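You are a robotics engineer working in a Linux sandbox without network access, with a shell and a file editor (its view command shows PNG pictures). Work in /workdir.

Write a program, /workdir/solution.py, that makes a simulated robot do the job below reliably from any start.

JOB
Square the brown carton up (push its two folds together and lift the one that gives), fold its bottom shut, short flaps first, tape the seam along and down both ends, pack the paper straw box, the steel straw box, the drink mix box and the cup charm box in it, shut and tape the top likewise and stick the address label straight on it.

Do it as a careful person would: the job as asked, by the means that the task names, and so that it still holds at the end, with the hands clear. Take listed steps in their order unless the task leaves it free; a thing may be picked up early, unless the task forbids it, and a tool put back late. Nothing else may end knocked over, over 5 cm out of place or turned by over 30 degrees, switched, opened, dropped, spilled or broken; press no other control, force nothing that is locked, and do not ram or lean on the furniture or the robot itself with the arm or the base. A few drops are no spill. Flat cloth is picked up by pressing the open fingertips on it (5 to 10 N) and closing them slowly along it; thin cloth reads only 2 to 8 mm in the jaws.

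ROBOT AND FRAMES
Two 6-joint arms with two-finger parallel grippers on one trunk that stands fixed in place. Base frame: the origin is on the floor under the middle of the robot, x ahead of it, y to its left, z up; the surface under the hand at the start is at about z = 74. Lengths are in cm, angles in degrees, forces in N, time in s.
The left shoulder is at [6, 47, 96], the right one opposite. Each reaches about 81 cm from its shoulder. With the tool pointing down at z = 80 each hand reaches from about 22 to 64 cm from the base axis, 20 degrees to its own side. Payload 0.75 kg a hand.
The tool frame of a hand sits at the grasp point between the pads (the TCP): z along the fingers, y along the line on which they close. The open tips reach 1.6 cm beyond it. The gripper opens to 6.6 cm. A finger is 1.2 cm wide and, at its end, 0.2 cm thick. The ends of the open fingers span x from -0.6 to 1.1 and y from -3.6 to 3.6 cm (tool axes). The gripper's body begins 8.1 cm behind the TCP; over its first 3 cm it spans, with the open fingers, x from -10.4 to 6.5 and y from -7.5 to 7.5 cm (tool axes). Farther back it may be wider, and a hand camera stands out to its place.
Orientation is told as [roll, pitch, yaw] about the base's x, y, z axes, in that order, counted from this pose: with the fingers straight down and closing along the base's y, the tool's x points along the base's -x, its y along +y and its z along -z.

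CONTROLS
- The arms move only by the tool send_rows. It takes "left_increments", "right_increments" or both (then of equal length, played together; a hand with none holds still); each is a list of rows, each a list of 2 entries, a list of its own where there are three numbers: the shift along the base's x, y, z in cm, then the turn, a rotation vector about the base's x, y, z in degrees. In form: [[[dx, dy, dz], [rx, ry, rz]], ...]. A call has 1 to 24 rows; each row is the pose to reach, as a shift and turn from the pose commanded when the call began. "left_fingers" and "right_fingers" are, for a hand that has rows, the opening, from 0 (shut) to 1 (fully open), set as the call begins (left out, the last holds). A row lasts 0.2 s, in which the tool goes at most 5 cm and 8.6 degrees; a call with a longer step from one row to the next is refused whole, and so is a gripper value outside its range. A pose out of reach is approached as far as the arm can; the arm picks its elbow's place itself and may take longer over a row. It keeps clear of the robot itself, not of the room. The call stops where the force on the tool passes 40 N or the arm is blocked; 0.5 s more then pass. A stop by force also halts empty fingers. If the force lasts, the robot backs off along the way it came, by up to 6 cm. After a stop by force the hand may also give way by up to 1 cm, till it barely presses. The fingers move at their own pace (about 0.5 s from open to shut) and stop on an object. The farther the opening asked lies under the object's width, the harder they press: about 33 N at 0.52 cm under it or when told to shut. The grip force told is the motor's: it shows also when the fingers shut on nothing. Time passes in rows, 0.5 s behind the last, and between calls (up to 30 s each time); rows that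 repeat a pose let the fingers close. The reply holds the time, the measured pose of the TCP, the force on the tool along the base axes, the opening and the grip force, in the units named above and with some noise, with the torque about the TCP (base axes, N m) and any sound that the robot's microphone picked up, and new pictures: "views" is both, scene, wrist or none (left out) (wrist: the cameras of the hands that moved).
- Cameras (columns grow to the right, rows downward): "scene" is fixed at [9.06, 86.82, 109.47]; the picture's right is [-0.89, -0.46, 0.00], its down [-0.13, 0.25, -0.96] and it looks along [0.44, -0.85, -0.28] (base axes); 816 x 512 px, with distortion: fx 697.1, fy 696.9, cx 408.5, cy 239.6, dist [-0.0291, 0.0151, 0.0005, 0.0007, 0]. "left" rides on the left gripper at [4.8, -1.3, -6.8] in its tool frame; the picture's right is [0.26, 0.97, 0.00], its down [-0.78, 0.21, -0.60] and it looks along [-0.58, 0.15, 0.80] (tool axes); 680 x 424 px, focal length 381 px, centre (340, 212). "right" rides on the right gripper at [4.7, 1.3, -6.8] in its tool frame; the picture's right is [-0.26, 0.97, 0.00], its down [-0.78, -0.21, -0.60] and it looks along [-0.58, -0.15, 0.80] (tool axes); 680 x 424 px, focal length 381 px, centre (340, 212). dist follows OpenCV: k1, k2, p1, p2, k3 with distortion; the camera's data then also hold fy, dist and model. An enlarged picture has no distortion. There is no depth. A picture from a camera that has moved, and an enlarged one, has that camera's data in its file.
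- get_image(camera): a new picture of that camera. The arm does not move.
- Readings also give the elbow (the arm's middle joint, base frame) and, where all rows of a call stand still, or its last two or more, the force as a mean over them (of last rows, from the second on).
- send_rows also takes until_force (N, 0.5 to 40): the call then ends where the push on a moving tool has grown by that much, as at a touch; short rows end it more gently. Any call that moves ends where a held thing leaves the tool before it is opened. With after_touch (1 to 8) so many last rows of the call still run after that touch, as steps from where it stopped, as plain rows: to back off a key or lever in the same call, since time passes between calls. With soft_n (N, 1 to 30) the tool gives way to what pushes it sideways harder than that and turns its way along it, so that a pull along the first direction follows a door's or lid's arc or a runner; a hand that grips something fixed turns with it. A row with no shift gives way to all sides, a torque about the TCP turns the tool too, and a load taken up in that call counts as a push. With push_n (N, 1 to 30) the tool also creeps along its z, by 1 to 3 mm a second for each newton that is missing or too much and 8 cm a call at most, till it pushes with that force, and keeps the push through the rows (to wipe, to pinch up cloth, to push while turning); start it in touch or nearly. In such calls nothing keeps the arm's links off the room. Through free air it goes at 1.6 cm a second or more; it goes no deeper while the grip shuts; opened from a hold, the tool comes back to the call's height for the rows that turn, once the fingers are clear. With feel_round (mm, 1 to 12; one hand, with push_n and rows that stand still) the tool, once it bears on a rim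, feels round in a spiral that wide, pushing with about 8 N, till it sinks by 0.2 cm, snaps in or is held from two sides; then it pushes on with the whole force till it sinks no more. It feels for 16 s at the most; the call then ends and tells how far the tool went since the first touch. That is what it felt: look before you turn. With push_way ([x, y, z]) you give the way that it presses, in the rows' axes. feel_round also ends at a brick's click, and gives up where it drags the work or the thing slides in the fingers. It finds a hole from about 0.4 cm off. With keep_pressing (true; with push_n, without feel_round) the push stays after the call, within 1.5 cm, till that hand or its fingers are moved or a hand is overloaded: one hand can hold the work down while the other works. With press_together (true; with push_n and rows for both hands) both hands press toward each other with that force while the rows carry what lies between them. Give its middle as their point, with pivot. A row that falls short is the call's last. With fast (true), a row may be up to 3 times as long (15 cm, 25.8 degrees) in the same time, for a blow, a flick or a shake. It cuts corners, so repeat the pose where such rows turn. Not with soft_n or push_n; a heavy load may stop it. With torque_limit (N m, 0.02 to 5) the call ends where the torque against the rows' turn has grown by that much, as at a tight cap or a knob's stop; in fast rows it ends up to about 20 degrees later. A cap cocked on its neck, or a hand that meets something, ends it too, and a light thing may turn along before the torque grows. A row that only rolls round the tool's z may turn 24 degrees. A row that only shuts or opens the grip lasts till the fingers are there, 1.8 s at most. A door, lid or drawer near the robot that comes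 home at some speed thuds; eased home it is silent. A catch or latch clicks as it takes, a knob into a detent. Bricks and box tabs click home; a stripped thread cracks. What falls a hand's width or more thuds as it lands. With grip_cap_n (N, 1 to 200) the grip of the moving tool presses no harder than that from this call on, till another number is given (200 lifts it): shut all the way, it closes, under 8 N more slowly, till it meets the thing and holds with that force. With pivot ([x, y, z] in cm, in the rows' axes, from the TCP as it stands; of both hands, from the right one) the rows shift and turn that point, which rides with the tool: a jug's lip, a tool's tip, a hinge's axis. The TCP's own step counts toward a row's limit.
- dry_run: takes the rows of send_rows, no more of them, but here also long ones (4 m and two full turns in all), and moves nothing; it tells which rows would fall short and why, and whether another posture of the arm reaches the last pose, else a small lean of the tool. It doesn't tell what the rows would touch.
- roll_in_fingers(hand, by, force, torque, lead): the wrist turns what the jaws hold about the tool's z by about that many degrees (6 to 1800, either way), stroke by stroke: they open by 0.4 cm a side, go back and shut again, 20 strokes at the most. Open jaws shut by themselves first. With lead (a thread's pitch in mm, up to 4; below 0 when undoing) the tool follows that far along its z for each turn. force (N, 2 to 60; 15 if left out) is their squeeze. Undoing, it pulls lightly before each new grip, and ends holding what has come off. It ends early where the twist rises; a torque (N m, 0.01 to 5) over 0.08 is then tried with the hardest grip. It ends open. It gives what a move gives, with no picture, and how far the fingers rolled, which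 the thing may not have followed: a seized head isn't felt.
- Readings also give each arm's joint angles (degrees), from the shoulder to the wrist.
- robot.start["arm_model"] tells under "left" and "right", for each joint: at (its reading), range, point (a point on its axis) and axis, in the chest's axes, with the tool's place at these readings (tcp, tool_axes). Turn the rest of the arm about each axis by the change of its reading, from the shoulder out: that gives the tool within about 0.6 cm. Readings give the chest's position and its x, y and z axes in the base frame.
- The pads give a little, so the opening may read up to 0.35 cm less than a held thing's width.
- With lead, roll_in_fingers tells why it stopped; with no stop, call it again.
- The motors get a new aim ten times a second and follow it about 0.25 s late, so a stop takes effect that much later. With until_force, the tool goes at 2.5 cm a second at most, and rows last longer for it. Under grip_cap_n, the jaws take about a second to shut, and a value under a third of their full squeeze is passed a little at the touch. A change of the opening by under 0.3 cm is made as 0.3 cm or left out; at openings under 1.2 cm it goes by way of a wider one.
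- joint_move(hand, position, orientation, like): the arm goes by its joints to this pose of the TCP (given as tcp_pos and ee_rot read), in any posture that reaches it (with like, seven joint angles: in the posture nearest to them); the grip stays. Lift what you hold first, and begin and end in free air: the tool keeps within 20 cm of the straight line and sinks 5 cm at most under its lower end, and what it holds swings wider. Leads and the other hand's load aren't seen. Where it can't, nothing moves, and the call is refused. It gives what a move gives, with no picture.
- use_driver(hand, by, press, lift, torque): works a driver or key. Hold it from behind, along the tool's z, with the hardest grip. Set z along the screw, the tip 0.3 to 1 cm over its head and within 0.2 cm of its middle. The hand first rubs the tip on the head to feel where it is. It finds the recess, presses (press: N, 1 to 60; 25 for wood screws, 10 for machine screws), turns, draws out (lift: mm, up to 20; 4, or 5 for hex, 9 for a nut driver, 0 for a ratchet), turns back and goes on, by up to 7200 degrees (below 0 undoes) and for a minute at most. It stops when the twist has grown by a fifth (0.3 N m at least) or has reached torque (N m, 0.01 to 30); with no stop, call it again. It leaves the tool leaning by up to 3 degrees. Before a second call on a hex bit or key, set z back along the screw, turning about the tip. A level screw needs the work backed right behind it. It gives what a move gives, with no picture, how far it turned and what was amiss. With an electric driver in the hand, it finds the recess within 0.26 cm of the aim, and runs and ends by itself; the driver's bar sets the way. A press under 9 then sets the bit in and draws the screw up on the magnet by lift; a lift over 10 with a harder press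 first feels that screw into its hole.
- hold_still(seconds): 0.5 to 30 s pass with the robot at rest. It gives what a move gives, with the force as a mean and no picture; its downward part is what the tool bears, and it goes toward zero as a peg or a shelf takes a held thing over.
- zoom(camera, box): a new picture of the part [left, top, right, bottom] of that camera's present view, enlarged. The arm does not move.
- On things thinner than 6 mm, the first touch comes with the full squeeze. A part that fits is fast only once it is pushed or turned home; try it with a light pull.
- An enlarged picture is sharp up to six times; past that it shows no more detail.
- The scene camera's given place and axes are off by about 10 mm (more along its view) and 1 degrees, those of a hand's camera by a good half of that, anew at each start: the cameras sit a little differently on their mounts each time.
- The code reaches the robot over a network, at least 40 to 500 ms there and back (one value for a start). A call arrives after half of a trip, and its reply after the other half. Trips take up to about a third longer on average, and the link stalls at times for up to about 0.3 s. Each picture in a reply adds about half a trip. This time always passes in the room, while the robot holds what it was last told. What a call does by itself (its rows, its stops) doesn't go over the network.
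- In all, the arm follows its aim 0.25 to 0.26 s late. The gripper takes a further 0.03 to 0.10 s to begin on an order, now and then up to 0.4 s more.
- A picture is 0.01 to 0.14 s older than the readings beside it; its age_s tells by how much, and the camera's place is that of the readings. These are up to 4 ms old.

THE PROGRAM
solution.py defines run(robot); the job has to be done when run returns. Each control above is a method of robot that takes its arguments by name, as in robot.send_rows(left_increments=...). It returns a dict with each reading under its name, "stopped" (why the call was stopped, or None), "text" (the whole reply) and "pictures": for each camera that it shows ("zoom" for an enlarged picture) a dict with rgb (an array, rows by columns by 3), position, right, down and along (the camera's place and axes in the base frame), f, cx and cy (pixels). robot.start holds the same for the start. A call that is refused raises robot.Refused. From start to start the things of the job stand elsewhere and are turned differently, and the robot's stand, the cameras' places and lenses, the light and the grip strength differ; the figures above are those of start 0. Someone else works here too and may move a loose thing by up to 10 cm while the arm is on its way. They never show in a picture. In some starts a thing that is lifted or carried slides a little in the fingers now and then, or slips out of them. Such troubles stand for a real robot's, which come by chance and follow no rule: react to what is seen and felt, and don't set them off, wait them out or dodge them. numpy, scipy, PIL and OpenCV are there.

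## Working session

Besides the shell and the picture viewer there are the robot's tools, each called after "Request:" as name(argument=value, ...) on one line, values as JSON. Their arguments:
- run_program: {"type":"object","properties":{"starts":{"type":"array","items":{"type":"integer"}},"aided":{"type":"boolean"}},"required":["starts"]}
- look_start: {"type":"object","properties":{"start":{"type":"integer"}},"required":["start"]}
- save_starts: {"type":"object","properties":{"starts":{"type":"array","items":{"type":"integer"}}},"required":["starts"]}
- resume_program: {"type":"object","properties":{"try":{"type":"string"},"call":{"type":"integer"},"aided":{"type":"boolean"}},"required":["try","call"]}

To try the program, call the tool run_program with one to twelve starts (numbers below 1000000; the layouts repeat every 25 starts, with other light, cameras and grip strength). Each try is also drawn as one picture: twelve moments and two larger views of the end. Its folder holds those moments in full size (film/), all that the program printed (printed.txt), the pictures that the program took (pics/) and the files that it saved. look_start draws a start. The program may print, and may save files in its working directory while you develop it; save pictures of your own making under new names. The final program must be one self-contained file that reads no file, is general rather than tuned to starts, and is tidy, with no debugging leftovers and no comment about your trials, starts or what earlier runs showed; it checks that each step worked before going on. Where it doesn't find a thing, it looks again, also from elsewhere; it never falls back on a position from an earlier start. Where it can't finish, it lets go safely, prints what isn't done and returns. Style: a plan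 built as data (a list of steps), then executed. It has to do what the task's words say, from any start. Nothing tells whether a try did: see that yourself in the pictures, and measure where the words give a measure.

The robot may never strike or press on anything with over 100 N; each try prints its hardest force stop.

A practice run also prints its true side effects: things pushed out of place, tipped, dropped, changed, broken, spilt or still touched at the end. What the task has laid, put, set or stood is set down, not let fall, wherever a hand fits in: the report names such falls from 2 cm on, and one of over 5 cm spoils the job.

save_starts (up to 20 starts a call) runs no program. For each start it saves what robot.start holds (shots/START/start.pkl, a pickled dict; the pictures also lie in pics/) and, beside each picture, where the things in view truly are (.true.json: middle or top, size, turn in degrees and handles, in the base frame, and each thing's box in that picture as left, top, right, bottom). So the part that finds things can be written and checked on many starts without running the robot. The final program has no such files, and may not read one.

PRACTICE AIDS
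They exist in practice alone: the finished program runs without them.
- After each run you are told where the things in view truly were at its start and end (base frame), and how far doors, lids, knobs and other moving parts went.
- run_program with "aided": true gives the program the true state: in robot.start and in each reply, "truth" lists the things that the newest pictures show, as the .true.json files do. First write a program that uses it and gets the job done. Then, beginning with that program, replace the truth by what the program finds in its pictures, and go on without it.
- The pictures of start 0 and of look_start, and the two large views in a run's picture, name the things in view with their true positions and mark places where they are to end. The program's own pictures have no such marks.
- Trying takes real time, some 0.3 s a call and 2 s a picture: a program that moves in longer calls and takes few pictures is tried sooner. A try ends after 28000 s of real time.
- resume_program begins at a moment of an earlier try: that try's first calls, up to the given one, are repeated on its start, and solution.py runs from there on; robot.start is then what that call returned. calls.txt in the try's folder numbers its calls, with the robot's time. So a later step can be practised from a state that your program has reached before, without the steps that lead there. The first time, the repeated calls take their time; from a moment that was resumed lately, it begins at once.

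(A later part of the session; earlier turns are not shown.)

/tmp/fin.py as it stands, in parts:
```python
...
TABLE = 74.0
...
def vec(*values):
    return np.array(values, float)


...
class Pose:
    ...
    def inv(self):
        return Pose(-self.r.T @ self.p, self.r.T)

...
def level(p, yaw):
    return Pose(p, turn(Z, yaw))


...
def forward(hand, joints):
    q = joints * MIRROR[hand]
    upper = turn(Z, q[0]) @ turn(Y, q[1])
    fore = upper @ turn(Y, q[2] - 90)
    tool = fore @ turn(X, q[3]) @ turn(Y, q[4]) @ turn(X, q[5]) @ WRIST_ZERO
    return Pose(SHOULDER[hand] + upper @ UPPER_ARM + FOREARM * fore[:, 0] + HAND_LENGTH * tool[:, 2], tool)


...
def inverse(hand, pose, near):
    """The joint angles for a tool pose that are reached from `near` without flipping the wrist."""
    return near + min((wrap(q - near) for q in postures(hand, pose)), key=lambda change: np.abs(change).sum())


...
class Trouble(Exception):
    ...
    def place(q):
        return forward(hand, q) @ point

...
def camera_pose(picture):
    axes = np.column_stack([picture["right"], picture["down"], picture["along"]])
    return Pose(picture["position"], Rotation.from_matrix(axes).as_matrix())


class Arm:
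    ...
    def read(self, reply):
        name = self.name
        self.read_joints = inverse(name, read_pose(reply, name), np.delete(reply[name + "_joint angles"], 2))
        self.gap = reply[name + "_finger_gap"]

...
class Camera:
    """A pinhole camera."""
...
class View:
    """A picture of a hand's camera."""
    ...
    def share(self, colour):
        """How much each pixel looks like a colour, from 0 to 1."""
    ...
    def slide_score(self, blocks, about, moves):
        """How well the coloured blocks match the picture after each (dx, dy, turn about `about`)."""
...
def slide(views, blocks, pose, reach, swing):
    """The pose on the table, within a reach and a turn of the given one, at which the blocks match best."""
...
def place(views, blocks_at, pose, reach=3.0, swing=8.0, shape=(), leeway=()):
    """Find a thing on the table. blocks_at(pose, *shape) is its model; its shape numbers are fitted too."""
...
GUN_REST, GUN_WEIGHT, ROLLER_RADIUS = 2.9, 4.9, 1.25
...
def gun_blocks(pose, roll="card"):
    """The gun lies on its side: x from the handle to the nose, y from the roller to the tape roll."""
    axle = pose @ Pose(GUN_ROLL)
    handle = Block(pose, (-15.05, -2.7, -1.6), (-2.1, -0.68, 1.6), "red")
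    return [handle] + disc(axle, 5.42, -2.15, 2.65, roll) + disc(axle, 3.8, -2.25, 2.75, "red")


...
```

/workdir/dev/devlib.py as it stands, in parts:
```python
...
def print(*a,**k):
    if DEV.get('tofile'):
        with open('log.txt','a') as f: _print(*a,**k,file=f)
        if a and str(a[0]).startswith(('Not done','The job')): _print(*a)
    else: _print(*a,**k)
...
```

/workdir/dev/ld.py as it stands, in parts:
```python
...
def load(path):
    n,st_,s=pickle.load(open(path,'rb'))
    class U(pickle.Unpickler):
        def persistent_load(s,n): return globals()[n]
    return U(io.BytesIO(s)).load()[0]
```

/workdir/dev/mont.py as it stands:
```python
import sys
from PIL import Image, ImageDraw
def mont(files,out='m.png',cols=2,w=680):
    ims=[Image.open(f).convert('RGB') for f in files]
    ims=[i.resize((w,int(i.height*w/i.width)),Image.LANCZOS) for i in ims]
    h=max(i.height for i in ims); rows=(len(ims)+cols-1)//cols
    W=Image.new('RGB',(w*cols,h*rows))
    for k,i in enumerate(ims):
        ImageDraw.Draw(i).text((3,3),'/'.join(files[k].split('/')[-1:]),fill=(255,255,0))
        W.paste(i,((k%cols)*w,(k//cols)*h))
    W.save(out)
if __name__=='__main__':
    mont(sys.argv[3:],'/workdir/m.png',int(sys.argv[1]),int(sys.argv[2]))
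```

```bash
cd /workdir; cat dev/p2_sight.py dev/p3_things.py
```

```text
# ---------------------------------------------------------------- fitting block models to pictures

# Hue (degrees in the plane of log colour ratios), its tolerance, and the least strength of each colour.
COLOURS = {"card": (52, 19, 0.19), "orange": (50, 20, 0.36), "red": (3, 18, 0.35), "blue": (-120, 24, 0.28),
           "purple": (-58, 22, 0.12), "tape": (56, 20, 0.62)}
OVER_PRINT = cv2.getStructuringElement(cv2.MORPH_ELLIPSE, (31, 31))  # bridges the printing on a box
CORNERS = np.array([[a, b, c] for a in (-1, 1) for b in (-1, 1) for c in (-1, 1)], float)
EDGES = [(i, j) for i in range(8) for j in range(i) if np.abs(CORNERS[i] - CORNERS[j]).sum() == 2]


class Block:
    """A box-shaped part of a model, given by two opposite corners in a frame. Colour None only hides things."""

    def __init__(self, frame, low, high, colour):
        low, high = vec(*low), vec(*high)
        self.pose, self.half, self.colour = frame @ Pose((low + high) / 2), np.abs(high - low) / 2, colour


def cast(blocks, origin, rays):
    """For each ray: the index of the block that it meets first (or -1), how far along, and the normal there."""
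    first, depth, normal = np.full(len(rays), -1), np.full(len(rays), np.inf), np.zeros((len(rays), 3))
    for index, block in enumerate(blocks):
        start, way = (origin - block.pose.p) @ block.pose.r, rays @ block.pose.r + 1e-12
        entries, exits = np.sort([(-block.half - start) / way, (block.half - start) / way], axis=0)
        near = entries.max(axis=1)
        met = (near < exits.min(axis=1)) & (near > 0) & (near < depth)
        first[met], depth[met], normal[met] = index, near[met], block.pose.r.T[entries.argmax(axis=1)[met]]
    return first, depth, normal


def ramp(value, low, high):
    return np.clip((value - low) / (high - low), 0, 1).astype(np.float32)


def likeness(chroma, colour):
    hue, tolerance, least = COLOURS[colour]
    return (ramp(np.abs(chroma), 0.6 * least, 1.4 * least)
            * ramp(np.abs(wrap(np.angle(chroma, deg=True) - hue)), 1.3 * tolerance, 0.8 * tolerance))


def sample(image, pixels, outside=0.0):
    flat = pixels.reshape(-1, pixels.shape[-2], 2).astype(np.float32)
    return cv2.remap(image, flat, None, cv2.INTER_LINEAR, borderValue=outside).reshape(pixels.shape[:-1])


class Camera:
    """A pinhole camera."""

    def __init__(self, pose, focus, centre):
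        self.pose, self.focus, self.centre = pose, focus, centre

    def project(self, points):
        local = (points - self.pose.p) @ self.pose.r
        return self.centre + self.focus * local[..., :2] / np.maximum(local[..., 2:], 0.5)

    def rays(self, pixels):
        return np.column_stack([(pixels - self.centre) / self.focus, np.ones(len(pixels))]) @ self.pose.r.T


class View:
    """A picture of a hand's camera."""

    def __init__(self, rgb, camera, white=None):
        self.rgb, self.camera = rgb, camera
        log = np.log(cv2.GaussianBlur(self.rgb.astype(np.float32), (0, 0), 1.0) + 8)
        self.light, self.glow = log.mean(axis=2), log[..., 0] - np.percentile(log[..., 0], 85)
        chroma = log[..., 0] - log[..., 1] + 1j * (log[..., 1] - log[..., 2])
        if white is None:
            grey = chroma[(np.abs(chroma) < 0.25) & (self.light > np.percentile(self.light, 40))]
            white = np.median(grey.real) + 1j * np.median(grey.imag) if grey.size else 0
        self.white, self.chroma = white, chroma - white
        shade = np.percentile(self.light, 85) - self.light
        paled = ramp(shade, 0.4, 0.9)  # card in the shade shows less colour and more grain
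        card = likeness(self.chroma + paled * (1.7 * ndimage.gaussian_filter(self.chroma, 1.3) - self.chroma), "card")
        dark = (shade > 0.75) & (np.abs(self.chroma) < 0.33) & (card < 0.5)
        self.clear = 1 - cv2.morphologyEx(dark.astype(np.float32), cv2.MORPH_OPEN, np.ones((7, 7)))
        self.shares = {"card": card}

    def share(self, colour):
        """How much each pixel looks like a colour, from 0 to 1."""
        if colour == "white" and colour not in self.shares:
            paper = cv2.morphologyEx(self.light, cv2.MORPH_CLOSE, np.ones((9, 9)))
            table = np.median(self.light[self.clear > 0])
            self.shares[colour] = ramp(paper, table + 0.05, table + 0.22) * ramp(np.abs(self.chroma), 0.3, 0.2)
        if colour not in self.shares:
            glow = 0.5 * self.glow * (colour == "orange")  # it has the card's hue, but is brighter
            share = likeness(self.chroma * np.maximum(1 + glow / np.maximum(np.abs(self.chroma), 0.15), 0), colour)
            solid = cv2.morphologyEx(share * self.clear, cv2.MORPH_OPEN, np.ones((3, 3)))
            self.shares[colour] = np.maximum(share, cv2.morphologyEx(solid, cv2.MORPH_CLOSE, OVER_PRINT))
        return self.shares[colour]

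    def usable(self, colour):
        """Dark patches are taken for the robot and left out, except round the label, which lies on a dark feeder."""
        return np.ones_like(self.clear) if colour == "white" else self.clear

    def evidence(self, colour, blur):
        """From -1 (another colour) to 1 (this colour); 0 where the robot is in the way."""
        return cv2.blur((2 * self.share(colour) - 1) * self.usable(colour), (blur, blur))

    def slide_score(self, blocks, about, moves):
        """How well the coloured blocks match the picture after each (dx, dy, turn about `about`)."""
        outline = self.camera.project(np.vstack([b.pose @ (CORNERS * b.half) for b in blocks if b.colour]))
        low, high = np.maximum(outline.min(axis=0), -200) - 20, np.minimum(outline.max(axis=0), 900) + 20
        if np.any(high <= low):
            return np.zeros(len(moves))
        cell = max(3.0, np.sqrt(np.prod(high - low) / 900))
        grid = np.stack(np.meshgrid(*(np.arange(a, b, cell) for a, b in zip(low, high))), axis=-1)
        rays = self.camera.rays(grid.reshape(-1, 2))
        first, depth, _ = cast(blocks, self.camera.pose.p, rays)
        colours = np.array([b.colour or "" for b in blocks] + [""])[first].reshape(grid.shape[:2])
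        score, total = np.zeros(len(moves)), 1e-6
        spin = np.exp(1j * np.radians(moves[:, 2:]))
        for colour in set(colours.ravel()) - {""}:
            away, nearest = ndimage.distance_transform_edt(colours != colour, return_indices=True)
            used = (away <= 2).ravel() & ((first < 0) | (colours != "").ravel())
            reach = depth.reshape(away.shape)[tuple(nearest)].ravel()
            points = self.camera.pose.p + rays[used] * reach[used, None]
            flat = ((points[:, 0] - about[0]) + 1j * (points[:, 1] - about[1])) * spin
            moved = np.stack(np.broadcast_arrays(flat.real + about[0] + moves[:, :1], flat.imag + about[1] + moves[:, 1:2],
                                                 points[:, 2]), axis=-1)
            evidence = self.evidence(colour, int(cell))
            inside = away.ravel()[used] == 0
            weights = np.where(inside, 1.0, -min(1.0, 0.6 * inside.sum() / max(1, (~inside).sum())))
            score += sample(evidence, self.camera.project(moved)) @ weights
            total += used.sum()
        return score / total

    def edge_matches(self, blocks, camera, reach):
        """Points on the model's visible edges, and the places across the edge where the picture shows them."""
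        owner, local, along = [], [], []
        usable = self.usable(blocks[0].colour)
        for index, block in enumerate(blocks):
            for i, j in EDGES if block.colour else ():
                a, b = CORNERS[i] * block.half, CORNERS[j] * block.half
                count = int(np.linalg.norm(b - a) / 0.8)
                owner += [index] * count
                local += [(a + (b - a) * (k + 0.5) / count) / block.half for k in range(count)]
                along += [block.pose.r @ unit(b - a)] * count
        owner, local, along = np.array(owner), np.array(local), np.array(along)
        points = block_points(blocks, owner, local)
        pixels = camera.project(points)
        tangent = camera.project(points + 0.2 * along) - pixels
        length = np.linalg.norm(tangent, axis=1)
        across = tangent[:, ::-1] * vec(1, -1) / (length[:, None] + 1e-9)
        distance = (points - camera.pose.p) @ camera.pose.r[:, 2]
        sides = [cast(blocks, camera.pose.p, camera.rays(pixels + side * across)) for side in (-1.2, 1.2)]
        (one, near_one, face_one), (two, near_two, face_two) = sides
        names = np.array([b.colour or "hidden" for b in blocks] + [""])
        bent = ((np.abs((face_one * face_two).sum(axis=1)) < 0.8) | (names[one] != names[two])
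                | (np.maximum(near_one, near_two) > distance + 2))
        seen = ((np.minimum(near_one, near_two) > distance - 0.6) & ((one == owner) | (two == owner)) & bent
                & (length > 0.3) & (distance > 4) & (names[one] != "hidden") & (names[two] != "hidden")
                & (sample(usable, pixels[None])[0] > 0.5))
        if not seen.any():
            return owner[:0], local[:0], pixels[:0], across[:0], np.zeros(0), 0
        owner, local, pixels, across, one, two = (a[seen] for a in (owner, local, pixels, across, one, two))
        offsets = np.arange(-reach - 3, reach + 4)
        lines = pixels[:, None] + offsets[:, None] * across[:, None]

        def step(profile):
            return (profile[:, 4:-2] + profile[:, 5:-1] - profile[:, 1:-5] - profile[:, 2:-4]) / 2

        shade = np.tanh(np.abs(step(sample(self.light, lines))) / 0.3)
        sign = (names[two] == names[owner]).astype(float) - (names[one] == names[owner])
        response = shade * np.where(sign == 0, 0.6, 0.25)[:, None]
        for colour in set(names[owner]):
            mine = names[owner] == colour
            change = step(sample(self.share(colour), lines[mine]))
            response[mine] += np.where(sign[mine, None] == 0, -np.abs(change), sign[mine, None] * change)
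        response *= ndimage.minimum_filter1d(sample(usable, lines), 7)[:, 3:-3]
        best = (response * np.exp(-0.5 * (offsets[3:-3] / reach) ** 2)).argmax(axis=1).clip(1, 2 * reach - 1)
        before, peak, after = (response[np.arange(len(best)), best + k] for k in (-1, 0, 1))
        found = best - reach + np.clip((after - before) / (2 * np.maximum(2 * peak - before - after, 1e-3)), -1, 1)
        return owner, local, pixels + found[:, None] * across, across, ramp(peak, 0.08, 0.7), np.abs(sign)


def block_points(blocks, owner, local):
    places, axes = np.array([b.pose.p for b in blocks]), np.array([b.pose.r * b.half for b in blocks])
    return places[owner] + np.einsum("nij,nj->ni", axes[owner], local)


def fit_edges(views, build, guess, spread, start=None, reaches=(14, 10, 7, 5, 4, 3)):
    """Fit numbers to pictures. build(numbers) gives each view's camera pose and blocks.

    Returns the numbers, their uncertainty, and the share of the visible outline that the pictures bear out.
    """
    numbers = guess if start is None else start
    for reach in reaches:
        matches = [view.edge_matches(blocks, camera, reach) for view, (camera, blocks) in zip(views, build(numbers))]

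        def misses(values):
            return np.concatenate([((camera.project(block_points(blocks, m[0], m[1])) - m[2]) * m[3]).sum(axis=1)
                                   for (camera, blocks), m in zip(build(values), matches)])

        miss, trust = misses(numbers), np.concatenate([m[4] for m in matches])
        slopes = np.column_stack([(misses(numbers + nudge) - miss) / 0.01 for nudge in np.diag(0.01 * spread)])
        change = np.zeros(len(guess))
        for scale in reach * vec(0.6, 0.4, 0.3, 0.3):
            weight = trust / (1 + ((miss + slopes @ change) / scale) ** 2) ** 2 / 6
            stiffness = slopes.T @ (slopes * weight[:, None]) + np.eye(len(guess))
            change = -np.linalg.solve(stiffness, slopes.T @ (weight * miss) + (numbers - guess) / spread)
        numbers = numbers + change * spread
    outline = np.concatenate([m[5] * np.ones(len(m[4])) for m in matches])
    support = (outline * trust * (np.abs(miss + slopes @ change) < 2)).sum() / (outline.sum() + 4)
    return numbers, spread * np.sqrt(np.diag(np.linalg.inv(stiffness))), support


def slide(views, blocks, pose, reach, swing):
    """The pose on the table, within a reach and a turn of the given one, at which the blocks match best."""
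    pitch = max(0.6, reach / 10)
    shifts = pitch * np.arange(-round(reach / pitch), round(reach / pitch) + 1)
    turns = np.linspace(-swing, swing, 2 * int(np.ceil(swing / 6)) + 1)
    moves = np.stack(np.meshgrid(shifts, shifts, turns), axis=-1).reshape(-1, 3)
    score = sum(view.slide_score(blocks, pose.p, moves) for view in views)
    return slid(pose, moves[np.argmax(score - 1e-4 * np.abs(moves).sum(axis=1))])


def slid(pose, move):
    return pose.turned(turn(Z, move[2]), pose.p) + vec(move[0], move[1], 0)


def place(views, blocks_at, pose, reach=3.0, swing=8.0, shape=(), leeway=()):
    """Find a thing on the table. blocks_at(pose, *shape) is its model; its shape numbers are fitted too."""
    if reach > 6:
        pose = slide(views, blocks_at(pose, *shape), pose, reach, swing)
        reach, swing = 2.0, max(6.0, swing / 2)
    if reach:
        pose = slide(views, blocks_at(pose, *shape), pose, reach, swing)

    def build(numbers):
        blocks = blocks_at(slid(pose, numbers), *numbers[3:])
        return [(view.camera, blocks) for view in views]

    numbers, _, support = fit_edges(views, build, vec(0, 0, 0, *shape), vec(1.5, 1.5, 6, *leeway), reaches=(10, 7, 5, 3, 3))
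    return slid(pose, numbers), numbers[3:], support


def locate(views, blocks_at, near):
    """Find a thing in any position near a point: its first block as a bar in space, then its turn about that bar."""
    def evidence(points):
        return sum(sample(image, view.camera.project(points)) for view, image in zip(views, images))

    def match(pose):
        return sum(view.slide_score(blocks_at(pose), pose.p, np.zeros((1, 3)))[0] for view in views)

    def refined(rough):
        def pose(numbers):
            return Pose(rough.p + numbers[:3], turn(numbers[3:]) @ rough.r)

        numbers, _, support = fit_edges(views, lambda numbers: [(view.camera, blocks_at(pose(numbers))) for view in views],
                                        np.zeros(6), vec(2, 2, 2, 10, 10, 10), reaches=(20, 14, 10, 7, 5, 3, 3))
        return pose(numbers), support

    bar = blocks_at(Pose())[0]
    images = [view.evidence(bar.colour, 9) for view in views]
    grid = np.mgrid[-26:26:0.8, -26:26:0.8, 1:22:0.8].reshape(3, 65, -1).transpose(1, 2, 0) + vec(*near[:2], TABLE)
    middles = grid.reshape(-1, 3)[np.argsort(-evidence(grid).ravel())[:400]]
    axes = np.array([turn(Z, yaw) @ turn(Y, dip) for dip in (0, 15, -15, 30, -30, 50, -50) for yaw in range(0, 180, 10)])
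    steps = axes[:, None, :, 0] * np.linspace(-1, 1, 9)[:, None] * bar.half[0]
    score = evidence(middles[:, None] + steps.reshape(-1, 3)).reshape(len(middles), -1, 9).mean(axis=2)
    middle, way = np.unravel_index(np.argmax(score - 0.5 * np.abs(axes[:, 2, 0])), score.shape)
    roughs = [Pose(middles[middle], axes[way] @ turn(Z, end) @ turn(X, roll)) @ bar.pose.inv() for end in (0, 180) for roll in range(0, 360, 45)]
    roughs = [slide(views, blocks_at(rough), rough, 4.2, 100 / bar.half[0]) for rough in roughs]
    return max(map(refined, sorted(roughs, key=match)[-5:]), key=lambda fit: fit[1] * match(fit[0]))


# ---------------------------------------------------------------- the carton

LENGTH, WIDTH, HEIGHT, FLAP, BOARD = 21.0, 14.0, 9.6, 7.0, 0.36
WALLS = ("front", "left", "back", "right")
LONG, SHORT = ("front", "back"), ("left", "right")
ENDS = {"bottom": -1, "top": 1}


class Carton:
    """The carton's own frame: x toward its left wall, y toward its back wall, z from its bottom to its top.

    `opening` is the angle between the front and the end walls (0 flat, 90 square); flaps count from
    0 (in line with the wall) to 90 (shut).
    """

    def __init__(self, pose, opening=90.0, flaps=None):
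        self.pose, self.opening = pose, opening
        self.flaps = dict(flaps or {(wall, end): 0.0 for wall in WALLS for end in ENDS})

    def wall(self, name):
        """A frame in the middle of the wall's board: x along the wall, y inward, z toward the top."""
        across = vec(-cosd(self.opening), sind(self.opening), 0)
        middle, along = {"front": (-WIDTH / 2 * across, X), "left": (LENGTH / 2 * X, across),
                         "back": (WIDTH / 2 * across, -X), "right": (-LENGTH / 2 * X, -across)}[name]
        inward = np.cross(Z, along)
        return self.pose @ Pose(middle - inward * BOARD / 2, np.column_stack([along, inward, Z]))

    def flap(self, wall, end, angle=None):
        """A frame in the middle of the flap's crease: x along it, y to the inner face, z to the free edge."""
        sign = ENDS[end]
        crease = Pose(Z * sign * (HEIGHT / 2 - (BOARD if wall in SHORT else 0)), np.diag([sign, 1, sign]))
        return self.wall(wall) @ crease @ Pose(r=turn(X, -(self.flaps[wall, end] if angle is None else angle)))

    def blocks(self):
        parts = []
        for name in WALLS:
            wall, half = self.wall(name), (LENGTH if name in LONG else WIDTH) / 2
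            parts.append(Block(wall, (-half, -BOARD / 2, -HEIGHT / 2), (half, BOARD / 2, HEIGHT / 2), "card"))
            half -= BOARD
            parts += [Block(self.flap(name, end), (-half, -BOARD / 2, 0), (half, BOARD / 2, FLAP), "card") for end in ENDS]
        return parts

    def moved(self, pose):
        return Carton(pose, self.opening, self.flaps)

    def opened(self, opening):
        """The same carton at another opening, its front wall where it was."""
        shift = vec(cosd(self.opening) - cosd(opening), sind(opening) - sind(self.opening), 0) * WIDTH / 2
        return Carton(self.pose @ Pose(shift), opening, self.flaps)

    def bent(self, flaps):
        return Carton(self.pose, self.opening, {**self.flaps, **flaps})

    def upright(self):
        """For a standing carton: the level frame in its middle with x away from the robot and y along the seam."""
        return level(self.pose.p, wrap(self.pose.yaw - 90, 180))

    def sides(self):
        """For a standing carton: the walls on the robot's left and right, the near one and the far one."""
        return SHORT[::int(np.sign(self.pose.r[1, 0]))] + LONG[::int(np.sign(self.pose.r[0, 1]))]

    def footing(self):
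        """For a carton that lies on its front wall: the level frame on the table under that wall's middle."""
        return level((*self.wall("front").p[:2], TABLE), self.pose.yaw - 90)


def fit_carton(views, known, reach, swing, loose=()):
    """Fit the carton's place and opening to pictures, and the angles of the flaps that are named as loose."""
    def model(pose, opening, *angles):
        return known.moved(pose).opened(opening).bent(dict(zip(loose, angles)))

    def blocks(*numbers):
        return model(*numbers).blocks()

    def agreement(angles):
        trusts = [view.edge_matches(blocks(pose, *angles), view.camera, 4)[4] for view in views]
        return (np.concatenate(trusts) - 0.3).sum() - 0.03 * np.abs(angles - expected).sum()

    expected = vec(known.opening, *(known.flaps[flap] for flap in loose))
    give_way = 6 if known.opening > 10 else 0.3
    pose, angles, support = place(views, lambda at, opening: blocks(at, opening, *expected[1:]), known.pose, reach, swing,
                                  expected[:1], [give_way])
    angles = vec(*angles, *expected[1:])
    for flap in np.eye(len(angles), dtype=bool)[1:]:
        angles = max((np.where(flap, angle, angles) for angle in range(-80, 106, 5)), key=agreement)
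    if loose:
        pose, angles, support = place(views, blocks, pose, 0, 0, angles, [give_way] + [6] * len(loose))
    return model(pose, *angles), support


def flat_carton(pose):
    """The folded carton whose middle lies at a level pose, its top flaps toward that pose's x."""
    return Carton(pose @ Pose((0, 0, 0.6), np.column_stack([Y, Z, X])), 2.0)


# ---------------------------------------------------------------- the tape gun, the goods and the label

GUN_ROLL, GUN_ROLLER, GUN_NOSE = vec(3.76, 1.09, 0), vec(14.05, -4.9, 0.2), vec(14.5, -5, -2.9)
GUN_REST, GUN_WEIGHT, ROLLER_RADIUS = 2.9, 4.9, 1.25
GOODS = {"steel straw box": (vec(16, 4, 2.4), "blue"), "paper straw box": (vec(16, 4, 3.2), "red"),
         "drink mix box": (vec(7, 4.5, 3.6), "orange"), "cup charm box": (vec(6, 4.5, 3), "purple")}
TRAY_FLOOR = TABLE + 0.4
LABEL, FEEDER_TOP = vec(11.4, 7.6, 0.02), TABLE + 7.5


def disc(frame, radius, low, high, colour):
    half = radius * vec(cosd(15), sind(15)) * 1.01
    return [Block(frame @ level((0, 0, 0), a), (*-half, low), (*half, high), colour) for a in range(0, 180, 30)]


def gun_blocks(pose, roll="card"):
    """The gun lies on its side: x from the handle to the nose, y from the roller to the tape roll."""
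    axle = pose @ Pose(GUN_ROLL)
    handle = Block(pose, (-15.05, -2.7, -1.6), (-2.1, -0.68, 1.6), "red")
    return [handle] + disc(axle, 5.42, -2.15, 2.65, roll) + disc(axle, 3.8, -2.25, 2.75, "red")


def hanging_gun_blocks(pose):
    """The gun with its grey side plate and the tape that runs from its roll round the roller to the blade."""
    def ribbon(first, last):
        length, heading = np.linalg.norm(last - first), atand(*(last - first)[::-1])
        return Block(pose @ level((*first, 0), heading), (0, -0.05, -2.15), (length, 0.05, 2.65), "tape")

    plate = [Block(pose, (-2.6, -3.4, -3), (7, 2, -2.35), None), Block(pose @ level((6, -0.7, 0), -28), (0, -2.2, -3), (10, 2, -2.35), None)]
    return gun_blocks(pose, "tape") + plate + [ribbon(vec(8.64, 3.44), vec(12.92, -5.44)), ribbon(vec(15, -4), vec(12.6, -2.1))]


def gun_model(pose):
    """The model that suits a gun as it lies."""
    return gun_blocks if pose.r[2, 2] > 0.9 else hanging_gun_blocks


def goods_blocks(name, size, pose):
    return [Block(pose, -size / 2, size / 2, GOODS[name][1])]


def label_blocks(pose):
    return [Block(pose, -LABEL / 2, LABEL / 2, "white")]
```

```bash
cd /workdir; python3 dev/mont.py 2 680 runs/111_start316/v0048_017_tape.jpg runs/111_start316/v0206_054_hover.jpg; grep -h "^tape gun\|^hover" runs/1{04,09,11}*/log.txt | awk '{print $1, $3, $4}' | grep -o "^tape\|^hover\|sup=[0-9.]*" | paste - - | sort | uniq -c | awk '{printf "%s:%s:%s ", $2,$3,$1}'
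```

```text
hover:sup=0.29:1 hover:sup=0.42:1 hover:sup=0.43:3 hover:sup=0.44:7 hover:sup=0.45:3 hover:sup=0.46:3 hover:sup=0.47:9 hover:sup=0.48:3 hover:sup=0.49:4 hover:sup=0.50:3 hover:sup=0.51:2 hover:sup=0.52:8 hover:sup=0.53:4 hover:sup=0.54:4 hover:sup=0.55:4 hover:sup=0.56:6 hover:sup=0.57:9 hover:sup=0.58:3 hover:sup=0.59:1 hover:sup=0.60:3 hover:sup=0.61:6 hover:sup=0.62:2 hover:sup=0.63:3 hover:sup=0.64:8 hover:sup=0.65:2 hover:sup=0.66:2 hover:sup=0.67:1 hover:sup=0.68:3 hover:sup=0.69:2 hover:sup=0.70:1 hover:sup=0.71:3 hover:sup=0.72:4 hover:sup=0.73:1 hover:sup=0.74:4 hover:sup=0.75:3 hover:sup=0.76:3 hover:sup=0.77:4 hover:sup=0.78:1 hover:sup=0.79:5 hover:sup=0.80:3 hover:sup=0.81:5 hover:sup=0.82:2 hover:sup=0.83:6 hover:sup=0.84:3 hover:sup=0.85:6 hover:sup=0.86:6 hover:sup=0.88:16 hover:sup=0.89:17 hover:sup=0.90:6 hover:sup=0.91:10 hover:sup=0.92:4 hover:sup=0.93:5 hover:sup=0.94:13 hover:sup=0.95:2 hover:sup=0.96:1 tape:sup=0.60:1 tape:sup=0.65:3 tape:sup=0.66:1 tape:sup=0.67:2 tape:sup=0.68:5 tape:sup=0.69:1 tape:sup=0.70:4 tape:sup=0.71:10 tape:sup=0.72:5 tape:sup=0.73:9 tape:sup=0.74:6 tape:sup=0.75:7 tape:sup=0.76:2 tape:sup=0.77:7 tape:sup=0.78:5 tape:sup=0.79:3 tape:sup=0.80:3 tape:sup=0.81:2 tape:sup=0.82:11 tape:sup=0.83:1 tape:sup=0.84:4 tape:sup=0.85:5 tape:sup=0.86:2 tape:sup=0.87:5 
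```

View /workdir/m.png

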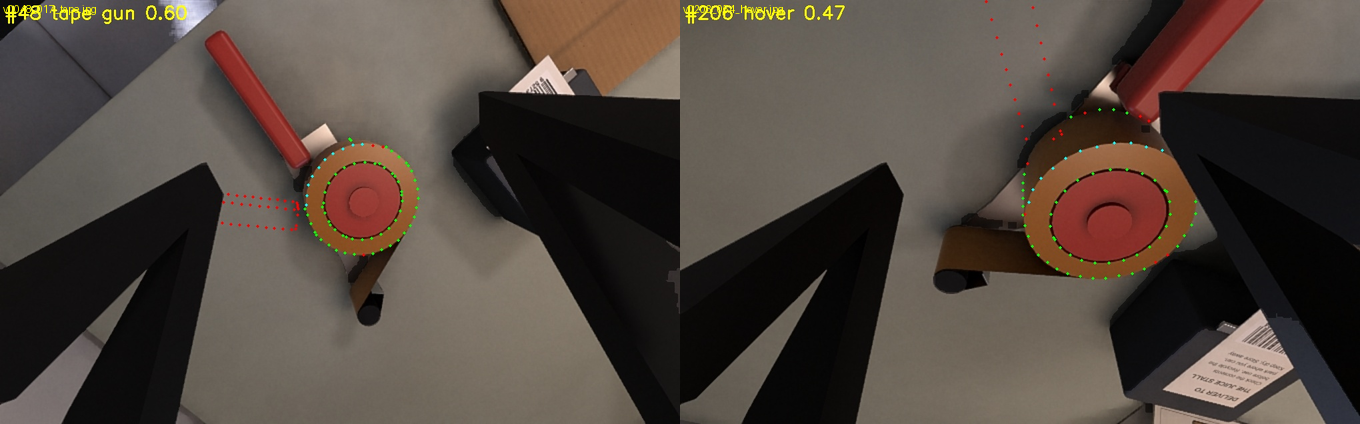

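```bash
cd /workdir; cat dev/ld.py; cat dev/lo.py | head -40; cat dev/or.py | head -30; ls runs/111_start316/pics | sed -n '40,52p' | tr '\n' ' '; sed -n 44,50p runs/111_start316/calls.txt | cut -c1-100
```

```text
import glob,pickle,io,sys,numpy as np
src=''.join(open(f).read() for f in sorted(glob.glob('/workdir/dev/p[0-9]*.py')))+open('/workdir/dev/devlib.py').read()
exec(src)
def load(path):
    n,st_,s=pickle.load(open(path,'rb'))
    class U(pickle.Unpickler):
        def persistent_load(s,n): return globals()[n]
    return U(io.BytesIO(s)).load()[0]
exec(open('/workdir/dev/ld.py').read())
import time
def views_of(f):
    vs,tr,seen=pickle.load(open(f,'rb'))
    return [View(cv2.imdecode(b,1),Camera(Pose(p,r),381,vec(339.5,211.5)),w) for b,p,r,w in vs],tr
if __name__=='__main__':
    out=[]
    for f in sys.argv[1:]:
        vs,tr=views_of(f); key=f.split('_')[-1][:-4]
        name='red tape gun' if key=='tape' else next(k for k in GOODS if k.startswith(key))
        B=hanging_gun_blocks if key=='tape' else partial(goods_blocks,name,GOODS[name][0])
        t=time.time(); P,s=locate(vs,B,np.array(tr[name]['centre'])+vec(7,-6,0))
        print(f,len(vs),f'{time.time()-t:.1f}s sup={s:.2f}',P.p,P.r[2],round(P.yaw),tr[name]['centre'],tr[name].get('tilt'),tr[name]['yaw'])
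        out+=[cv2.resize(overlay(v,v.camera,B(P)),None,fx=.45,fy=.45) for v in vs[:3]]
    cv2.imwrite('m.png',np.vstack([np.hstack(out[k:k+3]) for k in range(0,len(out),3)][:4])[:,:,::-1])
exec(open('/workdir/dev/ld.py').read())
import glob
def views_of(f):
    vs,tr,seen=pickle.load(open(f,'rb'))
    return [View(cv2.imdecode(b,1),Camera(Pose(p,r),381,vec(339.5,211.5)),w) for b,p,r,w in vs],tr,seen
name='drink mix box'; B=partial(goods_blocks,name,GOODS[name][0])
def variant(v,k,least):
    red=np.log(cv2.GaussianBlur(v.rgb[...,0].astype(np.float32),(0,0),1.0)+8)
    glow=red-np.percentile(red,85)
    ch=v.chroma*np.maximum(np.abs(v.chroma)+k*glow*np.minimum(1,np.abs(v.chroma)/.15),0)/(np.abs(v.chroma)+1e-6)
    old=COLOURS['orange']; COLOURS['orange']=(old[0],old[1],least)
    share=likeness(ch,'orange'); COLOURS['orange']=old
    solid=cv2.morphologyEx(share*v.clear,cv2.MORPH_OPEN,np.ones((3,3)))
    v.shares['orange']=np.maximum(share,cv2.morphologyEx(solid,cv2.MORPH_CLOSE,OVER_PRINT))
V=[(0,.42),(.5,.36),(.7,.33),(1,.3)]
res={}
for d in sorted(glob.glob('runs/109*')+glob.glob('runs/108*')+glob.glob('runs/104*')):
    st=None; seen_s=0
    for l in open(d+'/log.txt'):
        if l.startswith('=='): st=l.split()[1]
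        if l.startswith('drink') and 'sup=' in l and 'up=[' not in l.replace('sup=',''):
            n=int(l.split()[3][1:]); vs,tr,seen=views_of(f'{d}/v{n:04d}_drink.pkl'); t=tr[name]
            if st=='survey':
                seen_s+=1
                if seen_s>4: continue
            c=np.array(t['centre']); kind='tray' if st=='survey' else 'in' if c[1]<15 else 'absent'
            if kind=='absent': f=[float(x) for x in l.split('p=[')[1].split(']')[0].split()]; near=level((tr['steel straw box']['centre'][0],tr['steel straw box']['centre'][1],f[2]),-90)
            else: near=level(c+vec(.6,-.5,0)*(5 if kind=='tray' else 1),t['yaw']+4)
            row=[]
            for k,least in V:
066_right.png 069_left.json 069_left.png 072_left.json 072_left.png 074_left.json 074_left.png 076_left.json 076_left.png 080_left.json 080_left.png 081_right.json 081_right.png 44 120.9 s send_rows
45 127.0 s send_rows
46 127.2 s get_image
47 129.9 s send_rows
48 130.1 s get_image
49 133.3 s send_rows
50 135.4 s send_rows
```

```bash
cd /workdir; ls runs/111_start316/*.pkl | grep -v ck_ | head -3; grep -n "def dbg" -A32 dev/devlib.py | cut -c1-200; cat > dev/gn.py <<'E'
exec(open('/workdir/dev/ld.py').read())
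import json
d='runs/111_start316'
j=load(d+'/ck_0058_align.pkl')
def view_from(j,hand,f):
    m=json.load(open(f+'.json')); rgb=cv2.imread(f+'.png')[:,:,::-1]
    arm=j.rig.arms[hand]; q=inverse(hand,camera_pose(m)@arm.mount.inv(),arm.read_joints)
    pose=forward(hand,q+arm.error)@arm.mount@arm.mount_error
    return View(rgb,Camera(pose,381,vec(339.5,211.5)),j.eyes.white[hand])
v=view_from(j,'right',d+'/pics/066_right')
near=level((j.label.p[0]-9,j.label.p[1]-17,TABLE+GUN_REST),0)
print(near.p)
p1=slide([v],gun_blocks(near),near,14,36); print(p1.p,p1.yaw)
for P in (p1,level((43.3,-43.8,76.9),0),level((43.3,-43.8,76.9),-3),level((45,-46.5,76.9),42)):
    print(P.p,P.yaw,v.slide_score(gun_blocks(P),P.p,np.zeros((1,3))),place([v],gun_blocks,P,0,0)[2])
cv2.imwrite('m.png',np.hstack([v.share('red'),v.share('card')])*255)
E
python3 dev/gn.py
```

```text
runs/111_start316/v0003_flat.pkl
runs/111_start316/v0046_label.pkl
runs/111_start316/v0048_tape.pkl
88:def dbg(tag,views=(),built=(),pose=None,carton=None,support=0,**kw):
89-    s=f"{tag} #{DEV['n']} sup={support:.2f}"
90-    if pose is not None:
91-        s+=f" p={pose.p.round(1)} yaw={pose.yaw:.1f}"; t=DEV['truth'].get(NAMES.get(tag,tag))
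92-        if t: s+=f"  err={(pose.p-t['centre']).round(1)} {wrap(pose.yaw-t['yaw'],90):.1f}"
93-    if carton is not None:
94-        s+=' '+cs(carton)
95-        if DEV.get('seen') and DEV['seen'] is DEV['last']:
96-            c=carton_true(T(DEV['seen']),carton); s+=f" ERR={(carton.pose.p-c.pose.p).round(1)}{turn_vector(carton.pose.r@c.pose.r.T).round(0)} o{carton.opening-c.opening:.0f} "+' '.join(f'{k[0][0]
97-    if 'doubt' in kw: n=kw.pop('numbers'); d=kw.pop('doubt'); s+=f"\n  L{n[:12].round(1)} R{n[12:24].round(1)}\n  doubt {d[[0,1,2,6,7,8,9,10]]} {d[[12,13,14,18,19,20,21,22]]}"
98-    if not (DEV.get('quiet') and support>DEV['quiet'] and tag!='carton'): print(s,*[f'{k}={v}' for k,v in kw.items()])
99-    if views and tag!='cal': pickle.dump(([(cv2.imencode('.png',v.rgb)[1],v.camera.pose.p,v.camera.pose.r,v.white) for v in views],DEV['truth'],T(DEV.get('seen',{}))),open(f"v{DEV['n']:04d}_{tag.sp
100-    for v,b in zip(views,built):
101-        DEV['pics']+=1; cv2.imwrite(f"v{DEV['n']:04d}_{DEV['pics']:03d}_{tag.split()[0]}.jpg",overlay(v,*b,f"#{DEV['n']} {tag} {support:.2f}")[:,:,::-1])
102-def ik(h,p): q,m=best_posture(h,p if isinstance(p,list) else [p]); return q.round(),round(m)
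103-def steps(j,*names):
104-    names=[n if isinstance(n,tuple) else (n,) for n in names]; keys=['_'.join(map(str,n)).replace(' ','') for n in names]
105-    for n in names[keys.index(AFTER)+1 if AFTER in keys else 0:]:
106-        print('==',*n)
107-        try: getattr(j,n[0])(*n[1:])
108-        except Trouble as e: print('TROUBLE',e); see(j.carton,'end'); return False
109-        ck(j,'_'.join(map(str,n)).replace(' ',''))
110-    return True
111-def trace(j,chunk=99,size=55,extra=None):
112-    old=getattr(Rig,'_play',Rig.play); Rig._play=old; state={'c':j.carton}
113-    if not chunk: Rig.play=old; return
114-    def play(s,paths,gaps=None,**k):
115-        n=max(map(len,paths.values())); fr=sys._getframe(2); name=fr.f_code.co_name
116-        if name in('travel','settle','flip_wrist'): return old(s,paths,gaps,**k)
117-        for a in range(0,n,chunk):
118-            r=old(s,{h:p[a:a+chunk] for h,p in paths.items()},gaps,**k)
119-            if extra: extra(f'L{fr.f_lineno}')
120-            else: state['c']=see(state['c'],f'{name[:5]}{fr.f_lineno}',size) or state['c']
[ 43.59 -43.21  76.9 ]
[ 44.99 -46.01  76.9 ] 36.0
[ 44.99 -46.01  76.9 ] 36.0 [0.35] 0.5303831653655645
[ 43.3 -43.8  76.9] 0.0 [0.41] 0.8171711366377631
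[ 43.3 -43.8  76.9] -3.0000000000000004 [0.49] 0.8171814409313056
[ 45.  -46.5  76.9] 42.0 [0.4] 0.6021438391167628[ WARN:0@0.871] global loadsave.cpp:1063 imwrite_ Unsupported depth image for selected encoder is fallbacked to CV_8U.
```

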